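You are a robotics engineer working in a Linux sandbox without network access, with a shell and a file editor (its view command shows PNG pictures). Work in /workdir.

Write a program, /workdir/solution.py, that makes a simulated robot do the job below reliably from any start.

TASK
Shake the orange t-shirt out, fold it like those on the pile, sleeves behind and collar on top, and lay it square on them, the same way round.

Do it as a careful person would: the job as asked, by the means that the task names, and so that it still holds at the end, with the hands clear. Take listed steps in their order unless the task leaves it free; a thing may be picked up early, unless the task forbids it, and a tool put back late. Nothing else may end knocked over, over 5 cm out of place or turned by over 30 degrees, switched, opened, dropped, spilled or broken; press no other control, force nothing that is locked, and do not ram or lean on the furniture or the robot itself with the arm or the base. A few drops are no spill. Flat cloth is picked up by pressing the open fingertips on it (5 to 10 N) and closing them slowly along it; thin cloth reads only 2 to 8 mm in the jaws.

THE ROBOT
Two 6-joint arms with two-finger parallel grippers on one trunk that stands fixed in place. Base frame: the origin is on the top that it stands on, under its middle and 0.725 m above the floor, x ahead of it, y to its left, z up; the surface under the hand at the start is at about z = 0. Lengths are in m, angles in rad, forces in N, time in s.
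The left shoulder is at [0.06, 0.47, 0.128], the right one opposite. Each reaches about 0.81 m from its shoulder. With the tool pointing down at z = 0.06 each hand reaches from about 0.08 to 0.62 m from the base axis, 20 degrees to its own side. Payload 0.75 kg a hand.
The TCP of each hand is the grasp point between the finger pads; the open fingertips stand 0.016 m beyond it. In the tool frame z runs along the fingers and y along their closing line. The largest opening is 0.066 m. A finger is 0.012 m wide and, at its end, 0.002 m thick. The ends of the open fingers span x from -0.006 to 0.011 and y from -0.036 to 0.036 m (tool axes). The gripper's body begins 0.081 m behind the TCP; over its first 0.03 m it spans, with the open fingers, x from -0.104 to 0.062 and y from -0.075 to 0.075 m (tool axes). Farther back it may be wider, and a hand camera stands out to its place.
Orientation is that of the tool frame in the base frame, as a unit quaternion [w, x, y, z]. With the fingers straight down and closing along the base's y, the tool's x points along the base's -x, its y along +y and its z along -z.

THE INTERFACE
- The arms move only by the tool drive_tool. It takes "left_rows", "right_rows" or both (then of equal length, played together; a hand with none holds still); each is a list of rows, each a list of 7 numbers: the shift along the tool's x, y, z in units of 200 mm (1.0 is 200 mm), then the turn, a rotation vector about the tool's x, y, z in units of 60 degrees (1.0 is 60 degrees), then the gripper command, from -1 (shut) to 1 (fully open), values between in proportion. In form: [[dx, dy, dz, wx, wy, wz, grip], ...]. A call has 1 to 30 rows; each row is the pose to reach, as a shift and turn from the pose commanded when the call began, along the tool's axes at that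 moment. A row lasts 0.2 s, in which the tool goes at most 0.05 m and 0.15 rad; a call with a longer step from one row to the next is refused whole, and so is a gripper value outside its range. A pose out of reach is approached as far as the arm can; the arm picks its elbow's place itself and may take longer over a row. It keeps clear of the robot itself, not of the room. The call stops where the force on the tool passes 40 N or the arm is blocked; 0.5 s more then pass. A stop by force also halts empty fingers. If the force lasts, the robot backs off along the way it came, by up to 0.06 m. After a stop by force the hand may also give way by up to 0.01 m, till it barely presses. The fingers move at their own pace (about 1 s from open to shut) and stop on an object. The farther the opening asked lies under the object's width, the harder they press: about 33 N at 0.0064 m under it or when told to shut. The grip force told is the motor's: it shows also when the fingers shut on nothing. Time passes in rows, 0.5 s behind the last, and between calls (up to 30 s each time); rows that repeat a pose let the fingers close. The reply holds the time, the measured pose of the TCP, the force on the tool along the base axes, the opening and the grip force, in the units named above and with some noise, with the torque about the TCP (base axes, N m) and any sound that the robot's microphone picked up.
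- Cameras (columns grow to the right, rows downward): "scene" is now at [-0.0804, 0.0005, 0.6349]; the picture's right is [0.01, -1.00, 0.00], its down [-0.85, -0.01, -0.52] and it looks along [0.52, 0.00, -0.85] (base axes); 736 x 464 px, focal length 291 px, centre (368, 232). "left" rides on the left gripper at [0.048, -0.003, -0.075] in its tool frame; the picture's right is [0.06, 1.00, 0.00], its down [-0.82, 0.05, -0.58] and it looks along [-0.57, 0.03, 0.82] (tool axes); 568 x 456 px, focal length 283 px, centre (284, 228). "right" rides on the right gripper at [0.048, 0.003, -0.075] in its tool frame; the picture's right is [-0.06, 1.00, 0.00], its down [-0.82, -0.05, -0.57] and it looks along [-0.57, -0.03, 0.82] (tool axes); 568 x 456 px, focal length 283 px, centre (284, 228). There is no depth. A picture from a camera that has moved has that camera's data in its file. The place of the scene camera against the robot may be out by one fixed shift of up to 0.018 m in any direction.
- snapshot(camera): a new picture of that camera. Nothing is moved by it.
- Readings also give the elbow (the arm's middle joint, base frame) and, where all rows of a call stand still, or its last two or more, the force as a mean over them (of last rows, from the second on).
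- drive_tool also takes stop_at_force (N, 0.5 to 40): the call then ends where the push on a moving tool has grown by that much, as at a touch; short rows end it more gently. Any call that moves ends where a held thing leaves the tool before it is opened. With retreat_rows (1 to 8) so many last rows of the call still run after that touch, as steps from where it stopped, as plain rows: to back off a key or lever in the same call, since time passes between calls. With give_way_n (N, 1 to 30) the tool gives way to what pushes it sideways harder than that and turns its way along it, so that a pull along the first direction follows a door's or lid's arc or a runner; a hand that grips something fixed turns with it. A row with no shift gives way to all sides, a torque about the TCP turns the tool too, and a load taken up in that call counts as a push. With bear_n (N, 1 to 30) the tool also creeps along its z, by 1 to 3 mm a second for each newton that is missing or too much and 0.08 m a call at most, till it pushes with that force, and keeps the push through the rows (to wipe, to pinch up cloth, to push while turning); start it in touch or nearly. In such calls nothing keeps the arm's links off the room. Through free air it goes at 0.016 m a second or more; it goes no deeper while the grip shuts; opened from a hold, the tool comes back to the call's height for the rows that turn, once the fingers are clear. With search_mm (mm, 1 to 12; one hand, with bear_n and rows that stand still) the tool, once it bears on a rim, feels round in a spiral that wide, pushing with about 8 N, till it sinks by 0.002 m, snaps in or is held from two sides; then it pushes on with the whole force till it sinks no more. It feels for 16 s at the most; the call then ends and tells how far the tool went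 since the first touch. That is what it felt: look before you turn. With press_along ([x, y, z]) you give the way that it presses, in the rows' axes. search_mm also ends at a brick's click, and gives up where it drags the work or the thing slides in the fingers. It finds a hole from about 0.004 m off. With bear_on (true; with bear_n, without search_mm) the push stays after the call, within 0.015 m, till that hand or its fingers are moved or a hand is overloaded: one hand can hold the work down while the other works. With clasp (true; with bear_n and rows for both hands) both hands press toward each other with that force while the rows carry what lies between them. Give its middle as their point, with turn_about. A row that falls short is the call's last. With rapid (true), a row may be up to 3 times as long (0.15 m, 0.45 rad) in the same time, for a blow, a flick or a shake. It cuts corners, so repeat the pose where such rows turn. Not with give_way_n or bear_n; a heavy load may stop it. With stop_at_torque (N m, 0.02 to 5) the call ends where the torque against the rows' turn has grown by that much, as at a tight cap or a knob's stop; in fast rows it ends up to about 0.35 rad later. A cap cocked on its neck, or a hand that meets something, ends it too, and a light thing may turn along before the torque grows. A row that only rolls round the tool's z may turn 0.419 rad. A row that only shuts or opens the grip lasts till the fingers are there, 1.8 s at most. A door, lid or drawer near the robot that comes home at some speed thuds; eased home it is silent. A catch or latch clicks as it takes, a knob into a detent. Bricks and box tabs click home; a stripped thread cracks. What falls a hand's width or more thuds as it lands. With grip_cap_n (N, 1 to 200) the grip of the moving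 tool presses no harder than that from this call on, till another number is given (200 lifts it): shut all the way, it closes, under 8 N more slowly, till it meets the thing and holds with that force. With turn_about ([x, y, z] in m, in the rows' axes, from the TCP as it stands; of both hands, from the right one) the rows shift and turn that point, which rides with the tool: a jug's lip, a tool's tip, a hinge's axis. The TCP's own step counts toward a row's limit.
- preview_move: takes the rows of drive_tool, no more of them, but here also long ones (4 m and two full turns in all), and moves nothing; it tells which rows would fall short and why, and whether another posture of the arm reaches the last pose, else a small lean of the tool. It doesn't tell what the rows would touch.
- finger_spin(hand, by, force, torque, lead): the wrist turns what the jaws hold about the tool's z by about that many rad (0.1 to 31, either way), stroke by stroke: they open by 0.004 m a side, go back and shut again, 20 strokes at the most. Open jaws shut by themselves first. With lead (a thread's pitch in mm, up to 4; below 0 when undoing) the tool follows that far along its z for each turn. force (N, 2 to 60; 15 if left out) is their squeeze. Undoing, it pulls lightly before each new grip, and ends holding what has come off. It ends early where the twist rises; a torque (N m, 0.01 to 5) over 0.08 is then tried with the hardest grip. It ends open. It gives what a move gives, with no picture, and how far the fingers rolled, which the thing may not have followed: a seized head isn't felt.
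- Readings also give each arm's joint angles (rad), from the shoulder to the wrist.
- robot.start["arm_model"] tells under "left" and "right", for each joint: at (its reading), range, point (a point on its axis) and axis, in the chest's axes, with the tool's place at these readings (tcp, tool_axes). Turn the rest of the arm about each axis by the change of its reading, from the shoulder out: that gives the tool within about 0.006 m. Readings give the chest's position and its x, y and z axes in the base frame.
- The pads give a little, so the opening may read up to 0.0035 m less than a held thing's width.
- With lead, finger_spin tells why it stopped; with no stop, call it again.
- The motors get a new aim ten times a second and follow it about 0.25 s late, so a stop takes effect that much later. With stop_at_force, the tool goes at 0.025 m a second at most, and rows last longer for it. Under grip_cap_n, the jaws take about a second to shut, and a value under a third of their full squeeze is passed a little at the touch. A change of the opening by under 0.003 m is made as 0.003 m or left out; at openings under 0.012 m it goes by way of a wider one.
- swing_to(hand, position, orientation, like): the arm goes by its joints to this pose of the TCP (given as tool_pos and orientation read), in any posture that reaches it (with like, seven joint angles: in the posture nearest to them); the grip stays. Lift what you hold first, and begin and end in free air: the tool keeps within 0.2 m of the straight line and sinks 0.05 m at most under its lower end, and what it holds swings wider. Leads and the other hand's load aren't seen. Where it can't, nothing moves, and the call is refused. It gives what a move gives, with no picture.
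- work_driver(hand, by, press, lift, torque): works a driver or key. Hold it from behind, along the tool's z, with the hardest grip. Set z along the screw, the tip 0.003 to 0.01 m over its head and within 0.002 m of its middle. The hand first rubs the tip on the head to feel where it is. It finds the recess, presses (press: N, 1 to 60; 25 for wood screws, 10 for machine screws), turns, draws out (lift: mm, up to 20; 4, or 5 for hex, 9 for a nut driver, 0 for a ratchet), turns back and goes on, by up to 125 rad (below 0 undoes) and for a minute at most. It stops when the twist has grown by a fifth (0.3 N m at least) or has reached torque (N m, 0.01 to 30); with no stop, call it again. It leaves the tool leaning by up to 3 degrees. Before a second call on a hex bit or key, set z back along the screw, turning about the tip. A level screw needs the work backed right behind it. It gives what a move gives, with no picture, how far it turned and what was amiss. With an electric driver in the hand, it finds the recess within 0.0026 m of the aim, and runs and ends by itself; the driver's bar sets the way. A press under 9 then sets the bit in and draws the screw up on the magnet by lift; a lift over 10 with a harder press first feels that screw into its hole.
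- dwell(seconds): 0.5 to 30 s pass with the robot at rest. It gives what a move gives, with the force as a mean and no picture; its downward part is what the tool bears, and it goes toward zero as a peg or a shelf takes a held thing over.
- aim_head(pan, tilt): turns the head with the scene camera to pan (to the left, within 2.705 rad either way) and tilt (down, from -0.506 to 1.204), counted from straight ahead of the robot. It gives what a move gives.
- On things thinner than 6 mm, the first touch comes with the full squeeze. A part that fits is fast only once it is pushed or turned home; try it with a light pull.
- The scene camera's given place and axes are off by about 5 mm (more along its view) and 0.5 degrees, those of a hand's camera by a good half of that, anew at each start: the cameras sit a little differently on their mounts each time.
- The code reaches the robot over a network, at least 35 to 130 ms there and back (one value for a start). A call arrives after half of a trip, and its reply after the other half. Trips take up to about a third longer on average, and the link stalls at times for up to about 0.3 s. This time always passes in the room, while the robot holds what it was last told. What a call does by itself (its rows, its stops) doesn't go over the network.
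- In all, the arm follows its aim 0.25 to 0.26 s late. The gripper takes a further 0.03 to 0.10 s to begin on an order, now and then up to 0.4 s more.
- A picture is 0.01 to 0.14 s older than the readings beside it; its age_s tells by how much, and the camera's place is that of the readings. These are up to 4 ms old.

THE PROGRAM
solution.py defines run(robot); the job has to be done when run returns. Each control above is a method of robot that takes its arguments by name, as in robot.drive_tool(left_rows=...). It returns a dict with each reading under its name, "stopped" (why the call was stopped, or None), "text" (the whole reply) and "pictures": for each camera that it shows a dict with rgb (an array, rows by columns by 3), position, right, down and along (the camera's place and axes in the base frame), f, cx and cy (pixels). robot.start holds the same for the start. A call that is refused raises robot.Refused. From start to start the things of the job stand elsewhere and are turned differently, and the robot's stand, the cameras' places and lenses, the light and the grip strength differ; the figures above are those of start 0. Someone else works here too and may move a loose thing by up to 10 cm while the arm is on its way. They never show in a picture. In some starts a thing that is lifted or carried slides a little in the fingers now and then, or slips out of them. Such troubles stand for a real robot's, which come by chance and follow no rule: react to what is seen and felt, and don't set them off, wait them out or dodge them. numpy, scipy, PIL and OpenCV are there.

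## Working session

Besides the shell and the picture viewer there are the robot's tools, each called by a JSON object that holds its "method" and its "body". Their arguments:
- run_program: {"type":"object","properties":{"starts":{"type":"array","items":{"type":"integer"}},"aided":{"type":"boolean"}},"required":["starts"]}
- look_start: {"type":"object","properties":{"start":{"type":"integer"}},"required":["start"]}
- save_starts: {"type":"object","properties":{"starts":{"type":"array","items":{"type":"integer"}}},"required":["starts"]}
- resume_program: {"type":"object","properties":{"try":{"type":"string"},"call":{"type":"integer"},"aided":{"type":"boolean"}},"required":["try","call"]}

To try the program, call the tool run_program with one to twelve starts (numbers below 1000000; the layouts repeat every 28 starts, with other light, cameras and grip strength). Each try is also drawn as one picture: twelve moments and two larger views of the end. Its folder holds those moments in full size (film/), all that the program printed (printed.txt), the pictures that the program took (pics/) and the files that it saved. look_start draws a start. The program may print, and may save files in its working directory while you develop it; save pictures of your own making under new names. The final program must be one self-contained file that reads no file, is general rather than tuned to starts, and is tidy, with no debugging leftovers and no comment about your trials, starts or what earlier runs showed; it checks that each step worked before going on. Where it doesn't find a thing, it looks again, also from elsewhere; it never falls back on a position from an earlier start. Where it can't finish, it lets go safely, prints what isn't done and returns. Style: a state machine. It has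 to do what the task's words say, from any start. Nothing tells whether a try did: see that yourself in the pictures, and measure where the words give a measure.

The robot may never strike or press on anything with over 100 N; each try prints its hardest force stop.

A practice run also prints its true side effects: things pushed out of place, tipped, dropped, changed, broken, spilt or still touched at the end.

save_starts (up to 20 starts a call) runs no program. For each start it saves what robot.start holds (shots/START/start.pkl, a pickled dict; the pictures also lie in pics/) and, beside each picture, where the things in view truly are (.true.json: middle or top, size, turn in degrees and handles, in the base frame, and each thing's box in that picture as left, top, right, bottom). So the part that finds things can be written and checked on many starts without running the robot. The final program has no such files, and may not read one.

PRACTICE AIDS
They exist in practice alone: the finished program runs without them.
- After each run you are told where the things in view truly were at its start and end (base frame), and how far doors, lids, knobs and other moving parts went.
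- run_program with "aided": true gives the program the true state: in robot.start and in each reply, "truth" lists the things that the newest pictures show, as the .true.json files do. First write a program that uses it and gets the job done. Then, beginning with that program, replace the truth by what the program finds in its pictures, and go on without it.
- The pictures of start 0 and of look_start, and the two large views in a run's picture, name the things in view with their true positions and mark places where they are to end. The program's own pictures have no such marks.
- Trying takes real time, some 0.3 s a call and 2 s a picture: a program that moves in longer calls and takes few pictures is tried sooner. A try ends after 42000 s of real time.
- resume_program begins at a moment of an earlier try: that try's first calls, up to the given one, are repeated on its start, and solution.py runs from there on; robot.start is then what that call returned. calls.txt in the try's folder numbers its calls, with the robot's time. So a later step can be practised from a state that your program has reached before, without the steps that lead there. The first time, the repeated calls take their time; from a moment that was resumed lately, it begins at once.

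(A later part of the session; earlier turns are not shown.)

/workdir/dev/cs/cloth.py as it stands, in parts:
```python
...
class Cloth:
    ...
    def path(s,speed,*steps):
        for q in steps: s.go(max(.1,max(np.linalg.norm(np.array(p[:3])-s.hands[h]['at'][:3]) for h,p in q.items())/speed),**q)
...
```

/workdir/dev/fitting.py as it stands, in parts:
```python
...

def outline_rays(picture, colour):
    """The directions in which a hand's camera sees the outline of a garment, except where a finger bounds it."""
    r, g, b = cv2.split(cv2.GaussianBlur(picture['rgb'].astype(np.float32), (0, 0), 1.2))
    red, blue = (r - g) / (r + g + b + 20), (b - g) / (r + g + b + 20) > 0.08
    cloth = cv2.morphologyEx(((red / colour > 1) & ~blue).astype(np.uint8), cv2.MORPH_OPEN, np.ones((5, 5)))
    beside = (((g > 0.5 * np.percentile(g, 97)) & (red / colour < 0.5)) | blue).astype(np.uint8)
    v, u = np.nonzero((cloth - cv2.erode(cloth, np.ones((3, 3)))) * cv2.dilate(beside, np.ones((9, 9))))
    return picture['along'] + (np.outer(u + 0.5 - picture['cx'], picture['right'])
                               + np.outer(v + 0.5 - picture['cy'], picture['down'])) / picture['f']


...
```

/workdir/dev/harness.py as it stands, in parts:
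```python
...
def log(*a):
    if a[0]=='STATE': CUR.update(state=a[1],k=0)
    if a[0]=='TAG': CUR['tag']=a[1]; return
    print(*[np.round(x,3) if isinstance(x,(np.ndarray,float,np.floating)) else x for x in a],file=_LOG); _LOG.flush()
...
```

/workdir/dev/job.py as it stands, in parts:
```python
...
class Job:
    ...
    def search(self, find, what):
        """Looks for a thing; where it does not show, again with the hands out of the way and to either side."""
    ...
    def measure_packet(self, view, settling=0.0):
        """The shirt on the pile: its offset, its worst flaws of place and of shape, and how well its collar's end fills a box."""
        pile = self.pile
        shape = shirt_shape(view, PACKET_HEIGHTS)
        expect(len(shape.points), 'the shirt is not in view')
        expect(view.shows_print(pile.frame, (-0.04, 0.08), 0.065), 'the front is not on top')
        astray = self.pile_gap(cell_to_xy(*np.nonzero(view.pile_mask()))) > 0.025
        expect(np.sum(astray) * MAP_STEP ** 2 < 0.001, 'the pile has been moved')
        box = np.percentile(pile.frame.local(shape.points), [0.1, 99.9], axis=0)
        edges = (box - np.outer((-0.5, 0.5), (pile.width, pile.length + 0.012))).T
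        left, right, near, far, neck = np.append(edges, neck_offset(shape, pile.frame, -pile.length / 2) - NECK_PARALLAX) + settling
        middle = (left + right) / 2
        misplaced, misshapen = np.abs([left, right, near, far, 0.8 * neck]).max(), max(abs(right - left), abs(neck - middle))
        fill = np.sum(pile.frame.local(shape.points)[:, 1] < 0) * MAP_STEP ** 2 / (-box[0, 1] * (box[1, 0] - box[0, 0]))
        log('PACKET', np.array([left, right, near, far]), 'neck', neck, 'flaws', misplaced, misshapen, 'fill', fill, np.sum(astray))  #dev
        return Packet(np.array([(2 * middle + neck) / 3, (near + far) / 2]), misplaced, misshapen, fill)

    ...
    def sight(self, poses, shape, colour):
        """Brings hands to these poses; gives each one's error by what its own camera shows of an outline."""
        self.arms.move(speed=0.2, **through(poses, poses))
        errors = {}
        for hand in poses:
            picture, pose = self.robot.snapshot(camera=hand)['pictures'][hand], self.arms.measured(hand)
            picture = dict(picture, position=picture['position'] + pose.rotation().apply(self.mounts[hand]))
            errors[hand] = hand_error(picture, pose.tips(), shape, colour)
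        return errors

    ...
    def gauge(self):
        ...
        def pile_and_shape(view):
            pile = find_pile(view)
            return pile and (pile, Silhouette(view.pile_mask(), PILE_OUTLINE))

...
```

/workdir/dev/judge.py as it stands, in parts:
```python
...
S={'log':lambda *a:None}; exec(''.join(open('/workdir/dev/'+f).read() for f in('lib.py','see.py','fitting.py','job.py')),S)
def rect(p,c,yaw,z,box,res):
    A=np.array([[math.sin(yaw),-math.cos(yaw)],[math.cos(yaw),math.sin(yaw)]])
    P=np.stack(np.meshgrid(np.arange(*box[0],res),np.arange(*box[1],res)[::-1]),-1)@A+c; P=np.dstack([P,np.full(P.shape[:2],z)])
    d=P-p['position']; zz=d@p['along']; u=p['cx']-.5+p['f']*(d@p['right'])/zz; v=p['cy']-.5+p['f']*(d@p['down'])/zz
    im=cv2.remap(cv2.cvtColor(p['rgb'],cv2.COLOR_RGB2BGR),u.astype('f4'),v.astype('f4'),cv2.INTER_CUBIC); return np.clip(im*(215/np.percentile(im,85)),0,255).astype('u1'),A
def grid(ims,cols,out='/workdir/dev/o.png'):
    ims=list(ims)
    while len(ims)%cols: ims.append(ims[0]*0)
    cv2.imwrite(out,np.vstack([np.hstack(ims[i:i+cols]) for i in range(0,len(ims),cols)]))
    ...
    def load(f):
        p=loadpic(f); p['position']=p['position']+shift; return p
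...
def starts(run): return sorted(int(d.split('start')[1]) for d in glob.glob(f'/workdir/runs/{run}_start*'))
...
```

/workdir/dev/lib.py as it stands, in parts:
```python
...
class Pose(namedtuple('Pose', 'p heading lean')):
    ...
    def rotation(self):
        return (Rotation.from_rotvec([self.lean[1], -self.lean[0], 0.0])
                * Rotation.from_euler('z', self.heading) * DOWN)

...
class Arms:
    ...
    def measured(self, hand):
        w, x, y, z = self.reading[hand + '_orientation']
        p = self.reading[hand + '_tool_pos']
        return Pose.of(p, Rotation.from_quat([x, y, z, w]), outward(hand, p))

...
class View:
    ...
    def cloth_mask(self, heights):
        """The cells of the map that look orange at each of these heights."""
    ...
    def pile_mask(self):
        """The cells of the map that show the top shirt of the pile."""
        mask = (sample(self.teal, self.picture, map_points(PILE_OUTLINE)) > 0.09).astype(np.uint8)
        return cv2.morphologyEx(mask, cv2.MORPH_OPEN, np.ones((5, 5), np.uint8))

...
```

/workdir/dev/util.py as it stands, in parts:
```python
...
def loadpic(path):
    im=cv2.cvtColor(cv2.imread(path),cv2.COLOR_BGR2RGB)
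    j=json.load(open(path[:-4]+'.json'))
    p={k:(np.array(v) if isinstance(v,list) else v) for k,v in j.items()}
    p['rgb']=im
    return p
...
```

View /workdir/dev/o.png

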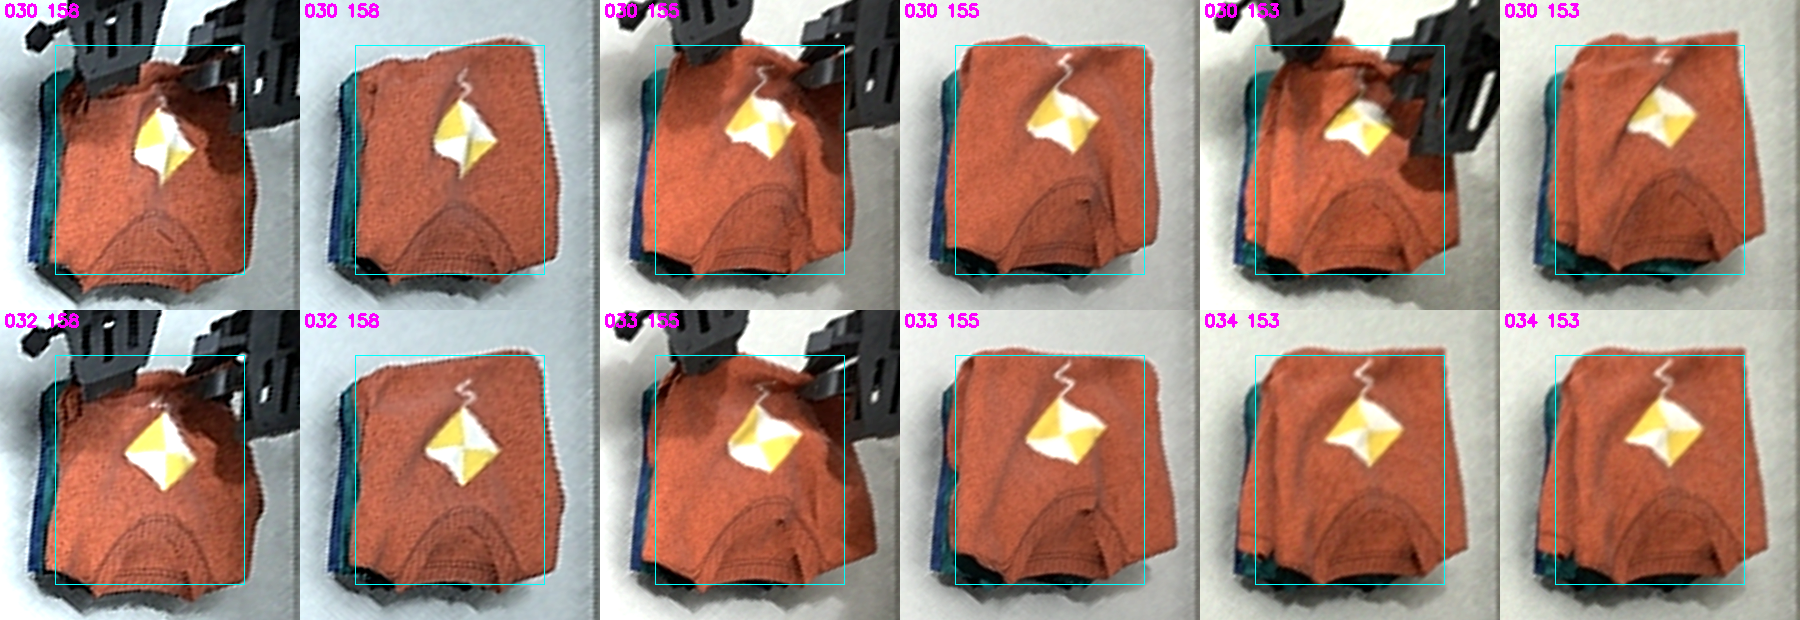

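```bash
cd /workdir/dev; cat w8.py; ls -d ../runs/02[3-9]* | sed 's/.*runs\///; s/_start.*//' | uniq -c; grep -E "^(STATE take_strip|SIGHT|ERRORS|HOLDS|PACKET|THIN|STRIP|PINCH|GAUGE)" ../runs/029_start12/log.txt | tail -16
```

```text
import sys; sys.argv=['', sys.argv[1]]
from w5 import *
X={k:np.array(v,float) for k,v in X.items()}
K=np.array([D['K'] for D in rows])+[1.5,2,4.5,9,5]; fill=np.array(Y['fill'])/1e3
for name,shift in(('as is',0*X['gdz']),('levelled',1.5*(X['gdz']-1.4)-.5*(X['gRt']-4.8))):
    k=K+np.outer(shift,[1,1,0,0,1.3]); mid=(k[:,0]+k[:,1])/2
    mp=np.abs(k*[1,1,1,1,.8]).max(1); ms=np.maximum(abs(k[:,1]-k[:,0]),abs(k[:,4]-mid))
    print(name,'mean',k.mean(0).round(1),'sd',k.std(0).round(1))
    for lim,f in((14,.88),(16,.88),(18,.87),(20,.86),(22,.85),(24,.84)): print('  ',lim,'shape ok %.2f'%np.mean((ms<lim)&(fill>f)),'all ok %.2f'%np.mean((ms<lim)&(mp<lim)&(fill>f)))
     12 023
      1 024
      1 025
      1 026
     12 027
     12 028
     12 029
PINCH right [ 0.154 -0.004  0.025] [ 0.157 -0.004  0.014] 0.004
STRIP [ 0.23  -0.003] 64.114 [0.168 0.171 0.171 0.167 0.167 0.169 0.169 0.169 0.167] 0.431 0.002 neck -0.001 creases 0.0
SIGHT [-16.497  -1.05   11.882] [ 1.671  0.299 -0.663] 748 0.896
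SIGHT [-12.772  -8.761   7.439] [2.317 1.165 0.317] 727 0.864
SIGHT [-7.493 -7.893 -0.684] [ 0.684 -1.45   0.174] 336 1.0
SIGHT [-2.762 -3.492 -0.718] [-0.598  1.82   0.155] 268 1.0
GAUGE [-10.97  -12.366] [ -2.895 -15.215] [  0.241 -10.881] [ 0.499 -4.424]
STATE take_strip
SIGHT [ 2.877 -6.339  2.957] [ 2.446 -1.19  -2.578] 788 0.966
SIGHT [-0.921 -2.491  1.732] [-0.36  -0.873  0.689] 889 0.989
ERRORS [ 5.356 -4.446] [ 0.259 -2.643]
PINCH left [0.18  0.03  0.024] [0.184 0.027 0.019] 0.008
PINCH right [ 0.271 -0.016  0.028] [ 0.268 -0.015  0.016] 0.007
HOLDS [-39.026  -0.706] [40.048  0.069]
PACKET [ 0.003 -0.006  0.005 -0.001] neck -0.007 flaws 0.006 0.008 fill 0.93 0
PACKET [ 0.003 -0.002  0.009  0.004] neck -0.001 flaws 0.009 0.005 fill 0.888 0
```

```bash
cd /workdir/dev; cat w5.py; cat > v1.py <<'E'
import re,glob,sys,math,numpy as np
num=lambda l:[float(x) for x in re.findall(r'-?\d+\.?\d*(?:e-?\d+)?',l)]
rows=[]
for d in sorted(sum((glob.glob(f'/workdir/runs/{r}*_start*') for r in sys.argv[1].split(',')),[])):
    st=None; D={}
    for l in open(d+'/log.txt'):
        if l.startswith('STATE'):
            st=l.split()[1]
            if st=='check_strip': D={'id':d.split('/')[-1],'S':[],'G':[],'P':[]}
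        elif not D: continue
        elif l.startswith('STRIP'): D['strip']=num(l)
        elif l.startswith('SIGHT') and st=='take_strip': D['S'].append(num(l))
        elif l.startswith('SIGHT') and st=='gauge': D['G'].append(num(l))
        elif l.startswith('ERRORS'): D['E']=num(l)
        elif l.startswith('HOLDS'): D['H']=num(l)
        elif l.startswith('PINCH') and st=='take_strip': D['P'].append(num(l))
        elif l.startswith('THIN'): D['thin']=1
        elif l.startswith('PACKET') and st=='drape' and 'K' not in D:
            D['K']=num(l)
            if len(D['S'])==2 and 'E' in D and len(D['G'])==4: rows.append(D)
X={};Y={}
def add(T,**k):
    for a,b in k.items(): T.setdefault(a,[]).append(b)
for D in rows:
    yaw=math.radians(D['strip'][2]); t=np.array([math.sin(yaw),-math.cos(yaw),0]); s=np.array([math.cos(yaw),math.sin(yaw),0])
    L,R=(np.array(x) for x in D['S']); K=np.array(D['K'])*1e3; new=int(D['id'][:3])>=30
    if not new: K[:5]+=[1.5,2,4.5,9,5]
    G=np.array(D['G']); a=math.radians(45); pt=np.array([math.sin(a),-math.cos(a),0]); ps=np.array([math.cos(a),math.sin(a),0])
    gl,gr=G[[0,2]].mean(0),G[[1,3]].mean(0); w=np.array(D['strip'][3:12])*1e3
    add(X,Ltilt=L[3:6]@t,Rtilt=R[3:6]@t,Lroll=L[3:6]@s,Rroll=R[3:6]@s,Lyaw=L[5],Ryaw=R[5],Ls=L[:3]@s,Rs=R[:3]@s,Lt=L[:3]@t,Rt=R[:3]@t,Lz=L[2],Rz=R[2],
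        sneck=1e3*D['strip'][14],syaw=D['strip'][2],wmid=w[3:6].mean(),wcol=w[:3].mean(),whem=w[6:].mean(),gdz=(gr[2]-gl[2])*(not new),gds=(gr[:3]-gl[:3])@ps,gdt=(gr[:3]-gl[:3])@pt*(not new),gRt=gr[:3]@pt*(not new),new=new,Lfit=L[7],Rfit=R[7])
    add(Y,splay=K[4]-(K[0]+K[1])/2,neck=K[4],mid=(K[0]+K[1])/2,width=K[1]-K[0],fill=K[7],near=K[2],far=K[3])
X={k:np.array(v,float) for k,v in X.items()}; Y={k:np.array(v) for k,v in Y.items()}
if __name__=='__main__':
    print(len(rows)); print({k:(round(v.mean(),1),round(v.std(),1)) for k,v in X.items()})
    for k,y in Y.items():
        print(k,'mean %.1f sd %.1f'%(y.mean(),y.std()),' '.join(f'{a}:{c:.2f}' for c,a in sorted(((np.corrcoef(x,y)[0,1],a) for a,x in X.items()),key=lambda z:-abs(z[0]))[:7]))
        use=[]
        def loo(keys):
            A=np.column_stack([np.ones(len(y))]+[X[a] for a in keys]); H=A@np.linalg.pinv(A); return np.sqrt(np.mean(((y-H@y)/(1-np.diag(H)))**2)),np.linalg.pinv(A)@y
        for _ in range(4):
            b=min((a for a in X if a not in use),key=lambda a:loo(use+[a])[0]); use.append(b); e,c=loo(use); print('     ',round(e,1),dict(zip(use,c[1:].round(2).tolist())))
E
python3 v1.py 027,028,029,030
```

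```text
import re,glob,sys,numpy as np,math
num=lambda l:[float(x) for x in re.findall(r'-?\d+\.\d*(?:e[-+]\d+)?',l)]
A=np.array([[math.sin(.79),-math.cos(.79)],[math.cos(.79),math.sin(.79)]])
rows=[]
for run in sys.argv[1].split(','):
  for d in sorted(glob.glob(f'/workdir/runs/{run}_start*')):
    st='';D=None
    for l in open(d+'/log.txt'):
        w=l.split()
        if not w: continue
        if w[0]=='STATE': st=w[1]
        if w[0]=='PILE': pile=num(l)
        if w[0]=='STRIP': v=num(l); D=dict(id=d[14:].replace('_start',':'),sn=num(l.split('neck')[1])[0]*1e3,w=np.median(v[3:12])*1e3,G=[],S=[],P=[],AT=[],run=run,pile=pile)
        if w[0]=='SIGHT' and st=='gauge': v=num(l); D['G'].append([*(A@v[:2]),v[2],*v[3:6]])
        if w[0]=='SIGHT' and st=='take_strip': D['S'].append(num(l))
        if w[0]=='ERRORS': D['E']=num(l)
        if w[0]=='HOLDS': D['H']=num(l)
        if w[0]=='PINCH' and st=='take_strip': D['P'].append(num(l))
        if w[0]=='AT': D['AT'].append(num(l))
        if w[0]=='PACKET' and D and 'K' not in D:
            D['K']=np.array(num(l)[:5])*1e3; D['fill']=num(l)[7]
            if run=='028': D['K'][[0,1,4]]-=2; D['K'][[2,3]]-=5
            rows.append(D)
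X={};Y={}
def put(T,k,v): T.setdefault(k,[]).append(v)
for D in rows:
    G=np.array(D['G']); K=D['K']; P=np.array(D['P'][-2:])*1e3; AT=np.array(D['AT'][:4])*1e3; S=np.array(D['S'])
    put(Y,'middle',(K[0]+K[1])/2); put(Y,'neck',K[4]); put(Y,'skew',K[4]-(K[0]+K[1])/2); put(Y,'width',K[1]-K[0]); put(Y,'near',K[2]); put(Y,'far',K[3]); put(Y,'fill',D['fill']*1e3)
    L,R=G[0::2].mean(0),G[1::2].mean(0)
    for k,v in dict(gLt=L[0],gRt=R[0],gt=(L[0]+R[0])/2,gLs=L[1],gRs=R[1],gds=L[1]-R[1],gLz=L[2],gRz=R[2],gdz=L[2]-R[2],pdz=P[0,5]-P[1,5],pLz=P[0,5],pRz=P[1,5],sdz=S[0,2]-S[1,2],eLt=D['E'][0],eRt=D['E'][2],eLs=D['E'][1],eRs=D['E'][3],eds=D['E'][1]-D['E'][3],sn=D['sn'],w=D['w'],
        atdz=AT[0,2]-AT[0,5],atdz1=AT[1,2]-AT[1,5],att=(AT[:2,0]+AT[:2,3]).mean()/2+(2 if D['run']=='028' else 4),atds=(AT[:2,1]-AT[:2,4]).mean(),atspan=AT[0,3]-AT[0,0]-(D['H'][2]-D['H'][0]),hds=D['H'][1]-D['H'][3],ht=(D['H'][0]+D['H'][2])/2,inset=D['w']-(D['H'][2]-D['H'][0]),
        gspan=R[0]-L[0],py=D['pile'][1]*1e3,atdz2=AT[2,2]-AT[2,5],atdz3=AT[3,2]-AT[3,5],att2=(AT[2:,0]+AT[2:,3]).mean()/2,grip=P[0,6]+P[1,6]).items(): put(X,k,v)
if __name__=='__main__':
  print(len(rows))
  for y,v in Y.items():
    v=np.array(v); c={k:np.corrcoef(x,v)[0,1] for k,x in X.items()}
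    print('%-6s mean %.1f sd %.1f'%(y,v.mean(),v.std()),' '.join('%s %.2f(%.2f)'%(k,c[k],np.polyfit(X[k],v,1)[0]) for k in sorted(c,key=lambda k:-abs(c[k]))[:7]))
  print({k:(round(np.mean(x),1),round(np.std(x),1)) for k,x in X.items()})Traceback (most recent call last):
  File "/workdir/dev/v1.py", line 28, in <module>
    G=np.array(D['G']); a=math.radians(45); pt=np.array([math.sin(a),-math.cos(a),0]); ps=np.array([math.cos(a),math.sin(a),0])
ValueError: setting an array element with a sequence. The requested array has an inhomogeneous shape after 1 dimensions. The detected shape was (4,) + inhomogeneous part.
```

```bash
cd /workdir/dev; grep -h "^SIGHT" ../runs/027*/log.txt | head -3; grep -h "^STRIP" ../runs/027*/log.txt ../runs/028*/log.txt ../runs/030*/log.txt| sed -n '1p;20p;45p'; sed -i "s/num=lambda l:.*/num=lambda l:[float(x) for x in re.findall(r'-?\\\\d+\\\\.?\\\\d*(?:e[-+]?\\\\d+)?',l)]/" v1.py; head -2 v1.py; python3 v1.py 028,029,030
```

```text
SIGHT [ 13.472  -7.681 -28.619] [-10.51   -7.242   4.411] 418 0.514
SIGHT [13.892 -1.024  2.068] [-1.352 -1.858  4.544] 249 1.0
SIGHT [-29.822  18.923   2.539] [-3.059 -6.88   3.795] 348 0.753
STRIP [ 0.232 -0.004] 64.343 [0.166 0.168 0.167 0.168 0.166 0.168 0.168 0.17  0.171] 0.431 0.005 neck -0.009 creases 0.0
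STRIP [ 0.231 -0.011] 64.088 [0.172 0.175 0.177 0.174 0.175 0.176 0.177 0.177 0.176] 0.433 0.003 neck -0.007 creases 0.0
import re,glob,sys,math,numpy as np
num=lambda l:[float(x) for x in re.findall(r'-?\d+\.?\d*(?:e[-+]?\d+)?',l)]
50
{'Ltilt': (np.float64(1.5), np.float64(2.2)), 'Rtilt': (np.float64(1.7), np.float64(1.4)), 'Lroll': (np.float64(-0.9), np.float64(1.9)), 'Rroll': (np.float64(-2.7), np.float64(1.7)), 'Lyaw': (np.float64(-0.1), np.float64(3.3)), 'Ryaw': (np.float64(1.2), np.float64(2.4)), 'Ls': (np.float64(-0.1), np.float64(10.7)), 'Rs': (np.float64(3.9), np.float64(5.8)), 'Lt': (np.float64(5.5), np.float64(6.6)), 'Rt': (np.float64(1.7), np.float64(4.1)), 'Lz': (np.float64(-4.3), np.float64(5.2)), 'Rz': (np.float64(0.5), np.float64(2.7)), 'sneck': (np.float64(-4.0), np.float64(6.4)), 'syaw': (np.float64(63.3), np.float64(1.6)), 'wmid': (np.float64(167.6), np.float64(4.2)), 'wcol': (np.float64(166.8), np.float64(4.0)), 'whem': (np.float64(169.6), np.float64(4.4)), 'gdz': (np.float64(-1.0), np.float64(3.2)), 'gds': (np.float64(2.6), np.float64(8.4)), 'gdt': (np.float64(5.1), np.float64(5.0)), 'gRt': (np.float64(3.4), np.float64(4.6)), 'new': (np.float64(0.3), np.float64(0.4)), 'Lfit': (np.float64(0.8), np.float64(0.1)), 'Rfit': (np.float64(1.0), np.float64(0.0))}
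splay mean 0.7 sd 12.3 sneck:0.45 Rfit:0.38 Lfit:0.37 Lt:0.35 Rt:0.34 gds:-0.34 syaw:0.34
      11.4 {'sneck': 0.87}
      10.7 {'sneck': 0.91, 'gds': -0.54}
      10.7 {'sneck': 0.77, 'gds': -0.49, 'Rfit': 92.05}
      10.4 {'sneck': 0.71, 'gds': -0.62, 'Rfit': 141.62, 'wcol': -1.01}
neck mean 2.0 sd 17.3 gds:-0.48 syaw:0.48 Rt:0.45 gdt:0.42 Lfit:0.42 Lt:0.41 sneck:0.40
      15.9 {'gds': -0.99}
      14.2 {'gds': -1.05, 'sneck': 1.17}
      13.7 {'gds': -0.94, 'sneck': 1.01, 'gdt': 0.88}
      13.6 {'gds': -0.84, 'sneck': 0.94, 'gdt': 0.7, 'Rt': 0.79}
mid mean 1.3 sd 8.8 gdz:0.53 gds:-0.48 syaw:0.46 Ltilt:0.46 gdt:0.45 Rtilt:-0.41 gRt:0.40
      7.7 {'gdz': 1.46}
      7.0 {'gdz': 1.37, 'gdt': 0.71}
      6.7 {'gdz': 1.12, 'gdt': 0.66, 'Ltilt': 1.08}
      6.4 {'gdz': 0.88, 'gdt': 1.02, 'Ltilt': 1.23, 'new': 6.22}
width mean 8.1 sd 11.6 wmid:0.55 wcol:0.54 Rz:0.45 whem:0.45 Rs:-0.35 Lt:0.34 Lyaw:0.30
      10.0 {'wmid': 1.54}
      10.0 {'wmid': 0.95, 'wcol': 0.74}
      10.0 {'wmid': 0.81, 'wcol': 0.87, 'new': -4.05}
      10.0 {'wmid': 0.66, 'wcol': 0.71, 'new': -3.83, 'Rz': 0.91}
fill mean 895.4 sd 26.1 Lfit:0.31 Lz:0.31 gds:-0.29 gdz:0.29 Rtilt:-0.19 Lroll:0.19 Rs:-0.18
      25.7 {'Lfit': 59.42}
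      25.9 {'Lfit': 37.95, 'Lz': 1.0}
      25.9 {'Lfit': 7.21, 'Lz': 1.3, 'gds': -0.75}
      25.6 {'Lfit': 19.27, 'Lz': 1.1, 'gds': -1.39, 'Ls': -0.82}
near mean 9.0 sd 5.0 gdt:0.30 Lfit:-0.28 whem:0.22 gRt:0.22 Lz:-0.21 Ltilt:-0.21 Ls:-0.19
      4.9 {'gdt': 0.3}
      4.8 {'gdt': 0.32, 'Lfit': -10.73}
      4.6 {'gdt': 0.36, 'Lfit': -11.71, 'Ltilt': -0.63}
      4.6 {'gdt': 0.36, 'Lfit': -10.63, 'Ltilt': -0.56, 'whem': 0.15}
far mean 3.3 sd 6.4 gdz:-0.72 gds:0.48 Lfit:-0.45 syaw:-0.42 Ltilt:-0.41 Lz:-0.35 Rtilt:0.34
      4.6 {'gdz': -1.44}
      4.5 {'gdz': -1.49, 'Lroll': 0.79}
      4.1 {'gdz': -1.21, 'Lroll': 1.33, 'Lfit': -17.67}
      3.9 {'gdz': -1.01, 'Lroll': 1.26, 'Lfit': -20.15, 'Ltilt': -0.65}
```

```bash
cd /workdir/dev; cat > v2.py <<'E'
import sys; sys.argv=['',sys.argv[1]]
from v1 import *
for i,D in enumerate(rows): print(D['id'],'L',np.round([X[k][i] for k in('Lt','Ls','Lz','Ltilt','Lroll','Lyaw','Lfit')],1),D['S'][0][6],'R',np.round([X[k][i] for k in('Rt','Rs','Rz','Rtilt','Rfit')],1),'gds %.0f sneck %.0f splay %.0f'%(X['gds'][i],X['sneck'][i],Y['splay'][i]))
E
python3 v2.py 028,029,030; cat sho.py | head -40
```

```text
028_start12 L [ 7.3 -0.1 -2.6  0.  -0.2 -3.1  1. ] 823.0 R [ 0.1 -3.1  3.3  1.1  1. ] gds -3 sneck -9 splay 15
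028_start12 L [ 7.8 -2.1 -3.6  0.6 -0.5 -2.4  0.9] 839.0 R [-1.5 -3.9  3.6  1.6  1. ] gds -4 sneck -1 splay 14
028_start13 L [ 26.1 -14.1 -24.8  -0.3  -1.9   5.5   0.4] 1074.0 R [ 4.6  8.  -1.   3.5  1. ] gds 3 sneck 2 splay 19
028_start14 L [18.5 21.2 -9.7  2.5  2.4  6.   0.9] 533.0 R [ 6.  -5.8  5.6  2.   1. ] gds -16 sneck -7 splay 0
028_start14 L [ 9.  22.4 -1.1  1.6  3.4  7.7  0.9] 653.0 R [ 3.1 -2.6  5.6 -1.1  1. ] gds -15 sneck -11 splay 8
028_start15 L [  6.8 -11.4  -0.7   2.5   2.2   1.7   0.9] 660.0 R [9.1 6.  2.3 0.  1. ] gds 6 sneck 15 splay 16
028_start15 L [ 7.4 -9.3 -7.3  2.9 -0.5  0.4  0.9] 657.0 R [ 9.1  3.7 -0.2  1.4  1. ] gds 4 sneck 13 splay 19
028_start16 L [ 4.6 -3.6 -0.5  3.5 -2.3 -4.5  0.7] 839.0 R [ 8.1 12.2 -0.2 -0.3  1. ] gds 8 sneck -6 splay 10
028_start17 L [ 7.9  8.6 -5.2  3.  -2.6  1.   0.8] 884.0 R [ 5.5  1.7 -1.7  0.7  1. ] gds -6 sneck -2 splay 0
028_start18 L [10.9 15.8 -2.6  4.9 -3.5 -0.2  0.9] 711.0 R [2.2 7.9 3.1 1.4 1. ] gds -3 sneck -5 splay -7
028_start19 L [ -2.  -22.8 -13.4   6.8  -4.5  10.9   0.4] 1307.0 R [-1.9  6.9 -4.2  2.5  1. ] gds 15 sneck 0 splay -27
028_start19 L [ 15.   -9.1 -16.8   4.4  -3.9   0.4   0.4] 942.0 R [-3.2  5.9 -3.3  3.2  0.9] gds 14 sneck -11 splay -21
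028_start19 L [ -1.2 -16.6  -3.4   1.8  -1.1  -2.2   0.7] 682.0 R [-3.2  5.7 -3.   3.2  0.9] gds 13 sneck -10 splay -6
028_start20 L [ -0.9   8.1 -12.4  -2.8  -2.1  -0.1   0.9] 637.0 R [-3.1  9.2 -6.4  2.3  1. ] gds 4 sneck -2 splay -7
028_start21 L [ 9.  -2.4 -7.  -0.1 -1.4 -0.9  0.8] 764.0 R [-5.1  7.4  1.8  4.6  1. ] gds 13 sneck -11 splay -13
028_start21 L [ 0.9  4.9 -6.7 -1.  -2.5 -2.   0.8] 747.0 R [ 1.5 10.6 -0.3  3.2  1. ] gds 13 sneck -6 splay -6
028_start22 L [  3.5 -15.9   3.1   1.4  -1.8  -0.9   0.9] 945.0 R [ 8.4  3.2  3.4 -0.8  1. ] gds 10 sneck -7 splay -16
029_start12 L [ 7.2 -0.2 -0.8  1.2 -0.1 -4.   0.8] 745.0 R [-0.8 -3.8  1.5  0.8  1. ] gds 0 sneck -0 splay 1
029_start12 L [ 5.4 -4.4  3.   2.7 -0.  -2.6  1. ] 788.0 R [ 0.3 -2.6  1.7  0.1  1. ] gds 2 sneck -1 splay -2
029_start13 L [-6.4  1.8 -5.8 -3.5 -1.4 -2.   0.7] 568.0 R [ 7.9 12.5  0.9  1.9  1. ] gds 1 sneck -15 splay -14
029_start17 L [11.6  7.5 -2.2  2.9 -0.5  1.   1. ] 846.0 R [-1.   0.6  2.2  1.7  1. ] gds -7 sneck -0 splay 4
029_start17 L [10.9  7.2 -1.9  2.7 -1.4  1.1  1. ] 872.0 R [-0.5  0.9  3.   1.2  1. ] gds -7 sneck -8 splay -1
029_start17 L [11.3 10.8 -3.3  1.7 -1.1 -0.3  1. ] 861.0 R [0.1 2.6 2.7 0.3 1. ] gds -8 sneck -10 splay -9
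029_start19 L [ -2.9  -3.7 -10.4   0.1  -4.1  -5.3   0.9] 565.0 R [-1.5  6.2 -5.2  3.9  1. ] gds 13 sneck 3 splay 6
029_start21 L [ 4.2  1.  -4.8 -2.  -1.6 -0.8  0.9] 534.0 R [-2.  11.4  1.1  0.8  1. ] gds 13 sneck -7 splay 10
029_start21 L [ 2.9 -1.9  0.2 -0.5  0.1  0.4  0.9] 511.0 R [-0.7  9.9  2.2  3.3  1. ] gds 12 sneck -5 splay -9
029_start21 L [-1.1  3.2 -2.7 -0.8 -2.  -1.3  0.8] 596.0 R [ 3.1 11.4 -1.6  2.4  1. ] gds 12 sneck -3 splay 5
029_start23 L [ 1.2 -0.7 -3.8  0.9  1.3  0.2  0.8] 644.0 R [-0.3  7.   3.3  4.4  1. ] gds 6 sneck -8 splay -10
029_start24 L [  0.6 -15.8 -11.1   1.   -2.4   0.8   0.8] 505.0 R [ 0.2  2.9 -1.9  2.4  1. ] gds 6 sneck -2 splay 18
029_start25 L [ 3.7 -9.1 -5.  -0.2 -2.8  1.1  0.8] 817.0 R [-2.4  3.9  1.8 -0.2  1. ] gds 8 sneck 5 splay 14
029_start26 L [  8.7   2.7 -10.1   1.3  -3.8   0.4   0.8] 707.0 R [-2.2  1.7 -0.5  3.   1. ] gds 2 sneck -2 splay -1
029_start27 L [ 3.7 -0.4  0.1  2.   0.6 -2.1  0.9] 748.0 R [-3.3  3.6 -0.2  2.1  1. ] gds 5 sneck 7 splay 1
029_start27 L [ 4.4 -5.8 -2.8  4.8 -0.3 -0.6  0.8] 745.0 R [-5.1  1.4 -1.1  4.   1. ] gds 6 sneck -10 splay 2
029_start3 L [ 6.7  2.3  0.1  5.9 -1.5  0.4  0.8] 817.0 R [ 5.8 -3.   2.8  0.9  1. ] gds -8 sneck 2 splay 21
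029_start3 L [ 8.4  5.  -1.9  4.1 -1.1 -0.5  0.9] 795.0 R [ 6.7 -2.9  3.4  1.8  1. ] gds -10 sneck -8 splay 13
029_start8 L [ 3.7 -8.5  0.5  1.7  1.8  1.   0.8] 717.0 R [ 1.3  3.6 -1.   2.7  1. ] gds 4 sneck -3 splay 12
030_start152 L [ 4.5 -5.5  1.6  0.8  0.3 -1.9  1. ] 579.0 R [-0.2 -6.3  4.   0.3  1. ] gds 1 sneck -0 splay -12
030_start152 L [ 3.3 -4.6 -1.2  0.4 -1.  -2.2  1. ] 509.0 R [-2.  -6.9  3.4  0.3  1. ] gds 0 sneck -0 splay -2
030_start153 L [  4.7 -10.2  -5.6   0.7   1.6   1.7   0.9] 671.0 R [ 2.4 12.7 -0.1  3.2  0.9] gds 4 sneck -3 splay 6
030_start154 L [16.2 24.  -5.5  0.7  3.   5.7  1. ] 665.0 R [ 4.4 -6.4  3.4  0.3  1. ] gds -15 sneck -3 splay -10
030_start154 L [14.1 29.3 -8.7 -1.1  2.6  4.3  1. ] 669.0 R [ 7.9 -4.2  1.9 -1.1  1. ] gds -12 sneck -10 splay 29
030_start155 L [ 2.6 -5.6  0.1 -0.1  1.1  1.   0.9] 773.0 R [11.1  5.4 -1.2  2.   1. ] gds 4 sneck 5 splay 8
030_start156 L [  5.6 -10.5  -1.9   4.7  -3.1  -2.8   0.9] 720.0 R [4.2 9.7 0.6 1.  1. ] gds 7 sneck -1 splay 12
030_start157 L [14.2  5.1 -2.7  3.3  0.2  1.4  1. ] 737.0 R [ 0.9 -1.7  0.8  2.   1. ] gds -7 sneck -2 splay 14
030_start158 L [12.9  8.9 -0.1  6.1 -1.9  1.5  0.9] 580.0 R [ 2.6  5.1 -1.6  1.2  0.9] gds -5 sneck -13 splay -8
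030_start159 L [-5.6  2.3 -1.1  0.8 -1.2 -8.3  0.8] 504.0 R [-3.   9.5 -3.   2.7  0.9] gds 9 sneck -14 splay -20
030_start159 L [-8.6 -0.1 -3.2 -1.  -1.8 -5.7  0.6] 576.0 R [-1.4 12.4 -3.3  1.1  0.9] gds 11 sneck -8 splay -14
030_start161 L [-0.4  4.7 -3.6 -1.  -1.5  0.   0.8] 764.0 R [ 5.  13.  -2.6  1.6  1. ] gds 12 sneck -6 splay -10
030_start162 L [  0.8 -11.1   2.2   0.2  -3.   -1.3   0.8] 815.0 R [6.7 1.7 2.  0.9 1. ] gds 7 sneck -7 splay 0
030_start163 L [-5.9  2.7 -6.9  0.4 -0.9 -0.8  0.7] 619.0 R [ 3.6  8.3 -0.9  3.3  1. ] gds 5 sneck -14 splay -12
"""sho.py run: the shoulder hold against the true neck"""
import pickle,numpy as np,math,sys,glob,re
exec(open('/workdir/dev/lib.py').read())
for run in sys.argv[1:]:
  for s in sorted(int(d.split('start')[1]) for d in glob.glob(f'/workdir/runs/{run}_start*')):
    rec=pickle.load(open(f'/workdir/runs/{run}_start{s}/rec.pkl','rb')); L=open(f'/workdir/runs/{run}_start{s}/log.txt').read().split('\n')
    last={}
    for r in rec:
        last.update(r[3]); r[3].update(last)
    num=lambda l:int(re.search(r'#(\d+)',l)[1])-1
    ks=[i for i,l in enumerate(L) if l.startswith('SHOULDER')]
    if not ks: continue
    k=ks[-1]; f=[float(x) for x in re.findall(r'-?\d+\.\d*',L[k])]; yaw=math.radians(f[1]); org=np.array(f[2:4])
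    snap=num([l for l in L[:k] if ' snap ' in l][-1]); O=lambda i:[x for x in rec[i][3]['truth'] if 'orange' in x['name']][0]
    b=[num(l) for l in L[k:] if 'bear_n' in l]
    if not b: continue
    def tip(i,h):
        q=rec[i][3]; P=Pose.of(q[h+'_tool_pos'],Rotation.from_quat(np.roll(q[h+'_orientation'],-1)),0); return P.p+TIP*P.rotation().apply(UP),P
    A=np.array([direction(yaw-math.pi/2),direction(yaw)]); nk=np.array(O(snap)['neck'][:2]); t,P=tip(b[0],'right')
    out=f"{run} {s:2d} yaw {f[1]:.0f} est-neck {(1e3*A@(org-nk)).round()} tip-neck {(1e3*A@(t[:2]-nk)).round()} z {t[2]*1e3:.0f} w {rec[b[0]][3]['right_width']} lean {P.lean.round(2)}"
    for j,l in enumerate(L[k:]):
        if l.startswith('HELD'):
            i=num([l for l in L[:k+j] if ' snap ' in l][-1]); t,P=tip(i,'right'); a=math.radians(62); B=np.array([direction(a-math.pi/2),direction(a)])
            out+=f" | held {(1e3*B@(np.array(O(i)['neck'][:2])-t[:2])).round()}"
        if l.startswith('STRIP') and 'neck' in l: out+=' strip neck '+l.split('neck')[1].split()[0]; break
    print(out)
```

```bash
cd /workdir/dev; cat > v3.py <<'E'
"""collects the sightings at the strip: (id, strip view, hand picture with mount, tips)"""
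import pickle,json
from judge import *
from scipy.spatial.transform import Rotation
S['log']=lambda *a:None
class Rb: pass
def collect(runs):
    out=[]
    for run in runs:
        for s in starts(run):
            d=f'/workdir/runs/{run}_start{s}'; fs=sorted(f for f in glob.glob(d+'/pics/*.png') if not os.path.basename(f).startswith('000'))
            r=Rb(); r.start=pickle.load(open(f'/workdir/shots/{s}/start.pkl','rb')); j=S['Job'](r); cam=S['camera_error'](loadpic(fs[0]))
            mountR={}
            for h in S['HANDS']:
                p=r.start['pictures'][h]; q=j.arms.measured(h); Rm=q.rotation()
                mountR[h]=(Rm.inv().apply(np.array(p['position'])-q.p),np.array([Rm.inv().apply(p[a]) for a in('right','down','along')]))
            for k,f in enumerate(fs[:-6]):
                if [os.path.basename(x)[4:-4] for x in fs[k:k+7]]==['scene','left','right','left','right','left','right']:
                    sc=loadpic(f); sc['position']=sc['position']+cam; P=[]
                    for x in fs[k+1:k+7]:
                        h=os.path.basename(x)[4:-4]; p=loadpic(x); W=np.array([p[a] for a in('right','down','along')])
                        Rm=Rotation.from_matrix(W.T@mountR[h][1]); tcp=p['position']-Rm.apply(mountR[h][0])
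                        p['position']=p['position']+Rm.apply(j.mounts[h]); P.append((p,tcp+Rm.apply([0,0,.016]),Rm))
                    out.append((f'{run}:{s}:{os.path.basename(f)[:3]}',sc,P))
    return out
if __name__=='__main__':
    o=collect(sys.argv[1].split(',')); pickle.dump(o,open('/tmp/sights.pkl','wb')); print([x[0] for x in o])
E
python3 v3.py 028,029,030
cat > v4.py <<'E'
import pickle
from judge import *
from scipy.spatial.transform import Rotation
O=pickle.load(open('/tmp/sights.pkl','rb')); ims=[]; IDX=int(os.environ.get('I',4))
for name,sc,P in O:
    if not re.search(sys.argv[1],name): continue
    v=S['View'](sc); shape=S['Silhouette'](v.cloth_mask([0.01]),0.01) if IDX>3 else S['Silhouette'](v.pile_mask(),S['PILE_OUTLINE']); p,tips,Rm=P[IDX]; got=[]; col=S['ORANGE' if IDX>3 else 'TEAL']
    S['log']=lambda *a:got.append(a); S['hand_error'](p,tips,shape,col); q=np.append(got[0][1]/1e3,np.radians(got[0][2]))
    im=cv2.cvtColor(p['rgb'],cv2.COLOR_RGB2BGR); im=np.clip(im*(215/np.percentile(im,90)),0,255).astype('u1')
    cs=cv2.findContours(shape.mask,cv2.RETR_LIST,cv2.CHAIN_APPROX_NONE)[0]; E=np.vstack([S['cell_to_xy'](c[:,0,1],c[:,0,0]) for c in cs]); E=np.column_stack([E,np.full(len(E),shape.height)])
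    turn=Rotation.from_rotvec(q[3:]); pp=dict(p,position=tips+q[:3]+turn.apply(p['position']-tips),**{a:turn.apply(p[a]) for a in('right','down','along')})
    for u in S['project'](pp,E): cv2.circle(im,tuple(np.clip(u,-999,999).astype(int).tolist()),1,(255,255,0),-1)
    rays=S['outline_rays'](p,col)
    for u in S['project'](p,p['position']+rays): im[int(u[1]+.5),int(u[0]+.5)]=(0,255,0)
    cv2.putText(im,f'{name} {got[0][1].round()} {got[0][4]:.2f}',(4,18),0,.6,(255,0,255),2); ims.append(im)
grid(ims,int(os.environ.get('COLS',3)))
E
python3 v4.py '028:13|028:19|030:159|030:163|030:154:0|030:153'
```

```text
['028:12:347', '028:12:444', '028:13:084', '028:13:223', '028:14:076', '028:14:177', '028:15:079', '028:15:246', '028:16:076', '028:17:076', '028:18:084', '028:18:186', '028:19:086', '028:19:275', '028:19:368', '028:20:109', '028:21:076', '028:21:178', '028:22:080', '028:23:086', '029:3:193', '029:3:286', '029:3:365', '029:8:268', '029:12:080', '029:12:172', '029:13:083', '029:17:076', '029:17:169', '029:17:283', '029:19:087', '029:21:084', '029:21:238', '029:21:347', '029:23:076', '029:24:221', '029:25:159', '029:26:156', '029:27:080', '029:27:200', '030:152:076', '030:152:165', '030:153:078', '030:154:082', '030:154:171', '030:154:255', '030:155:083', '030:156:075', '030:157:082', '030:158:073', '030:159:082', '030:159:191', '030:160:087', '030:160:199', '030:161:079', '030:161:271', '030:161:374', '030:162:079', '030:163:075']
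```

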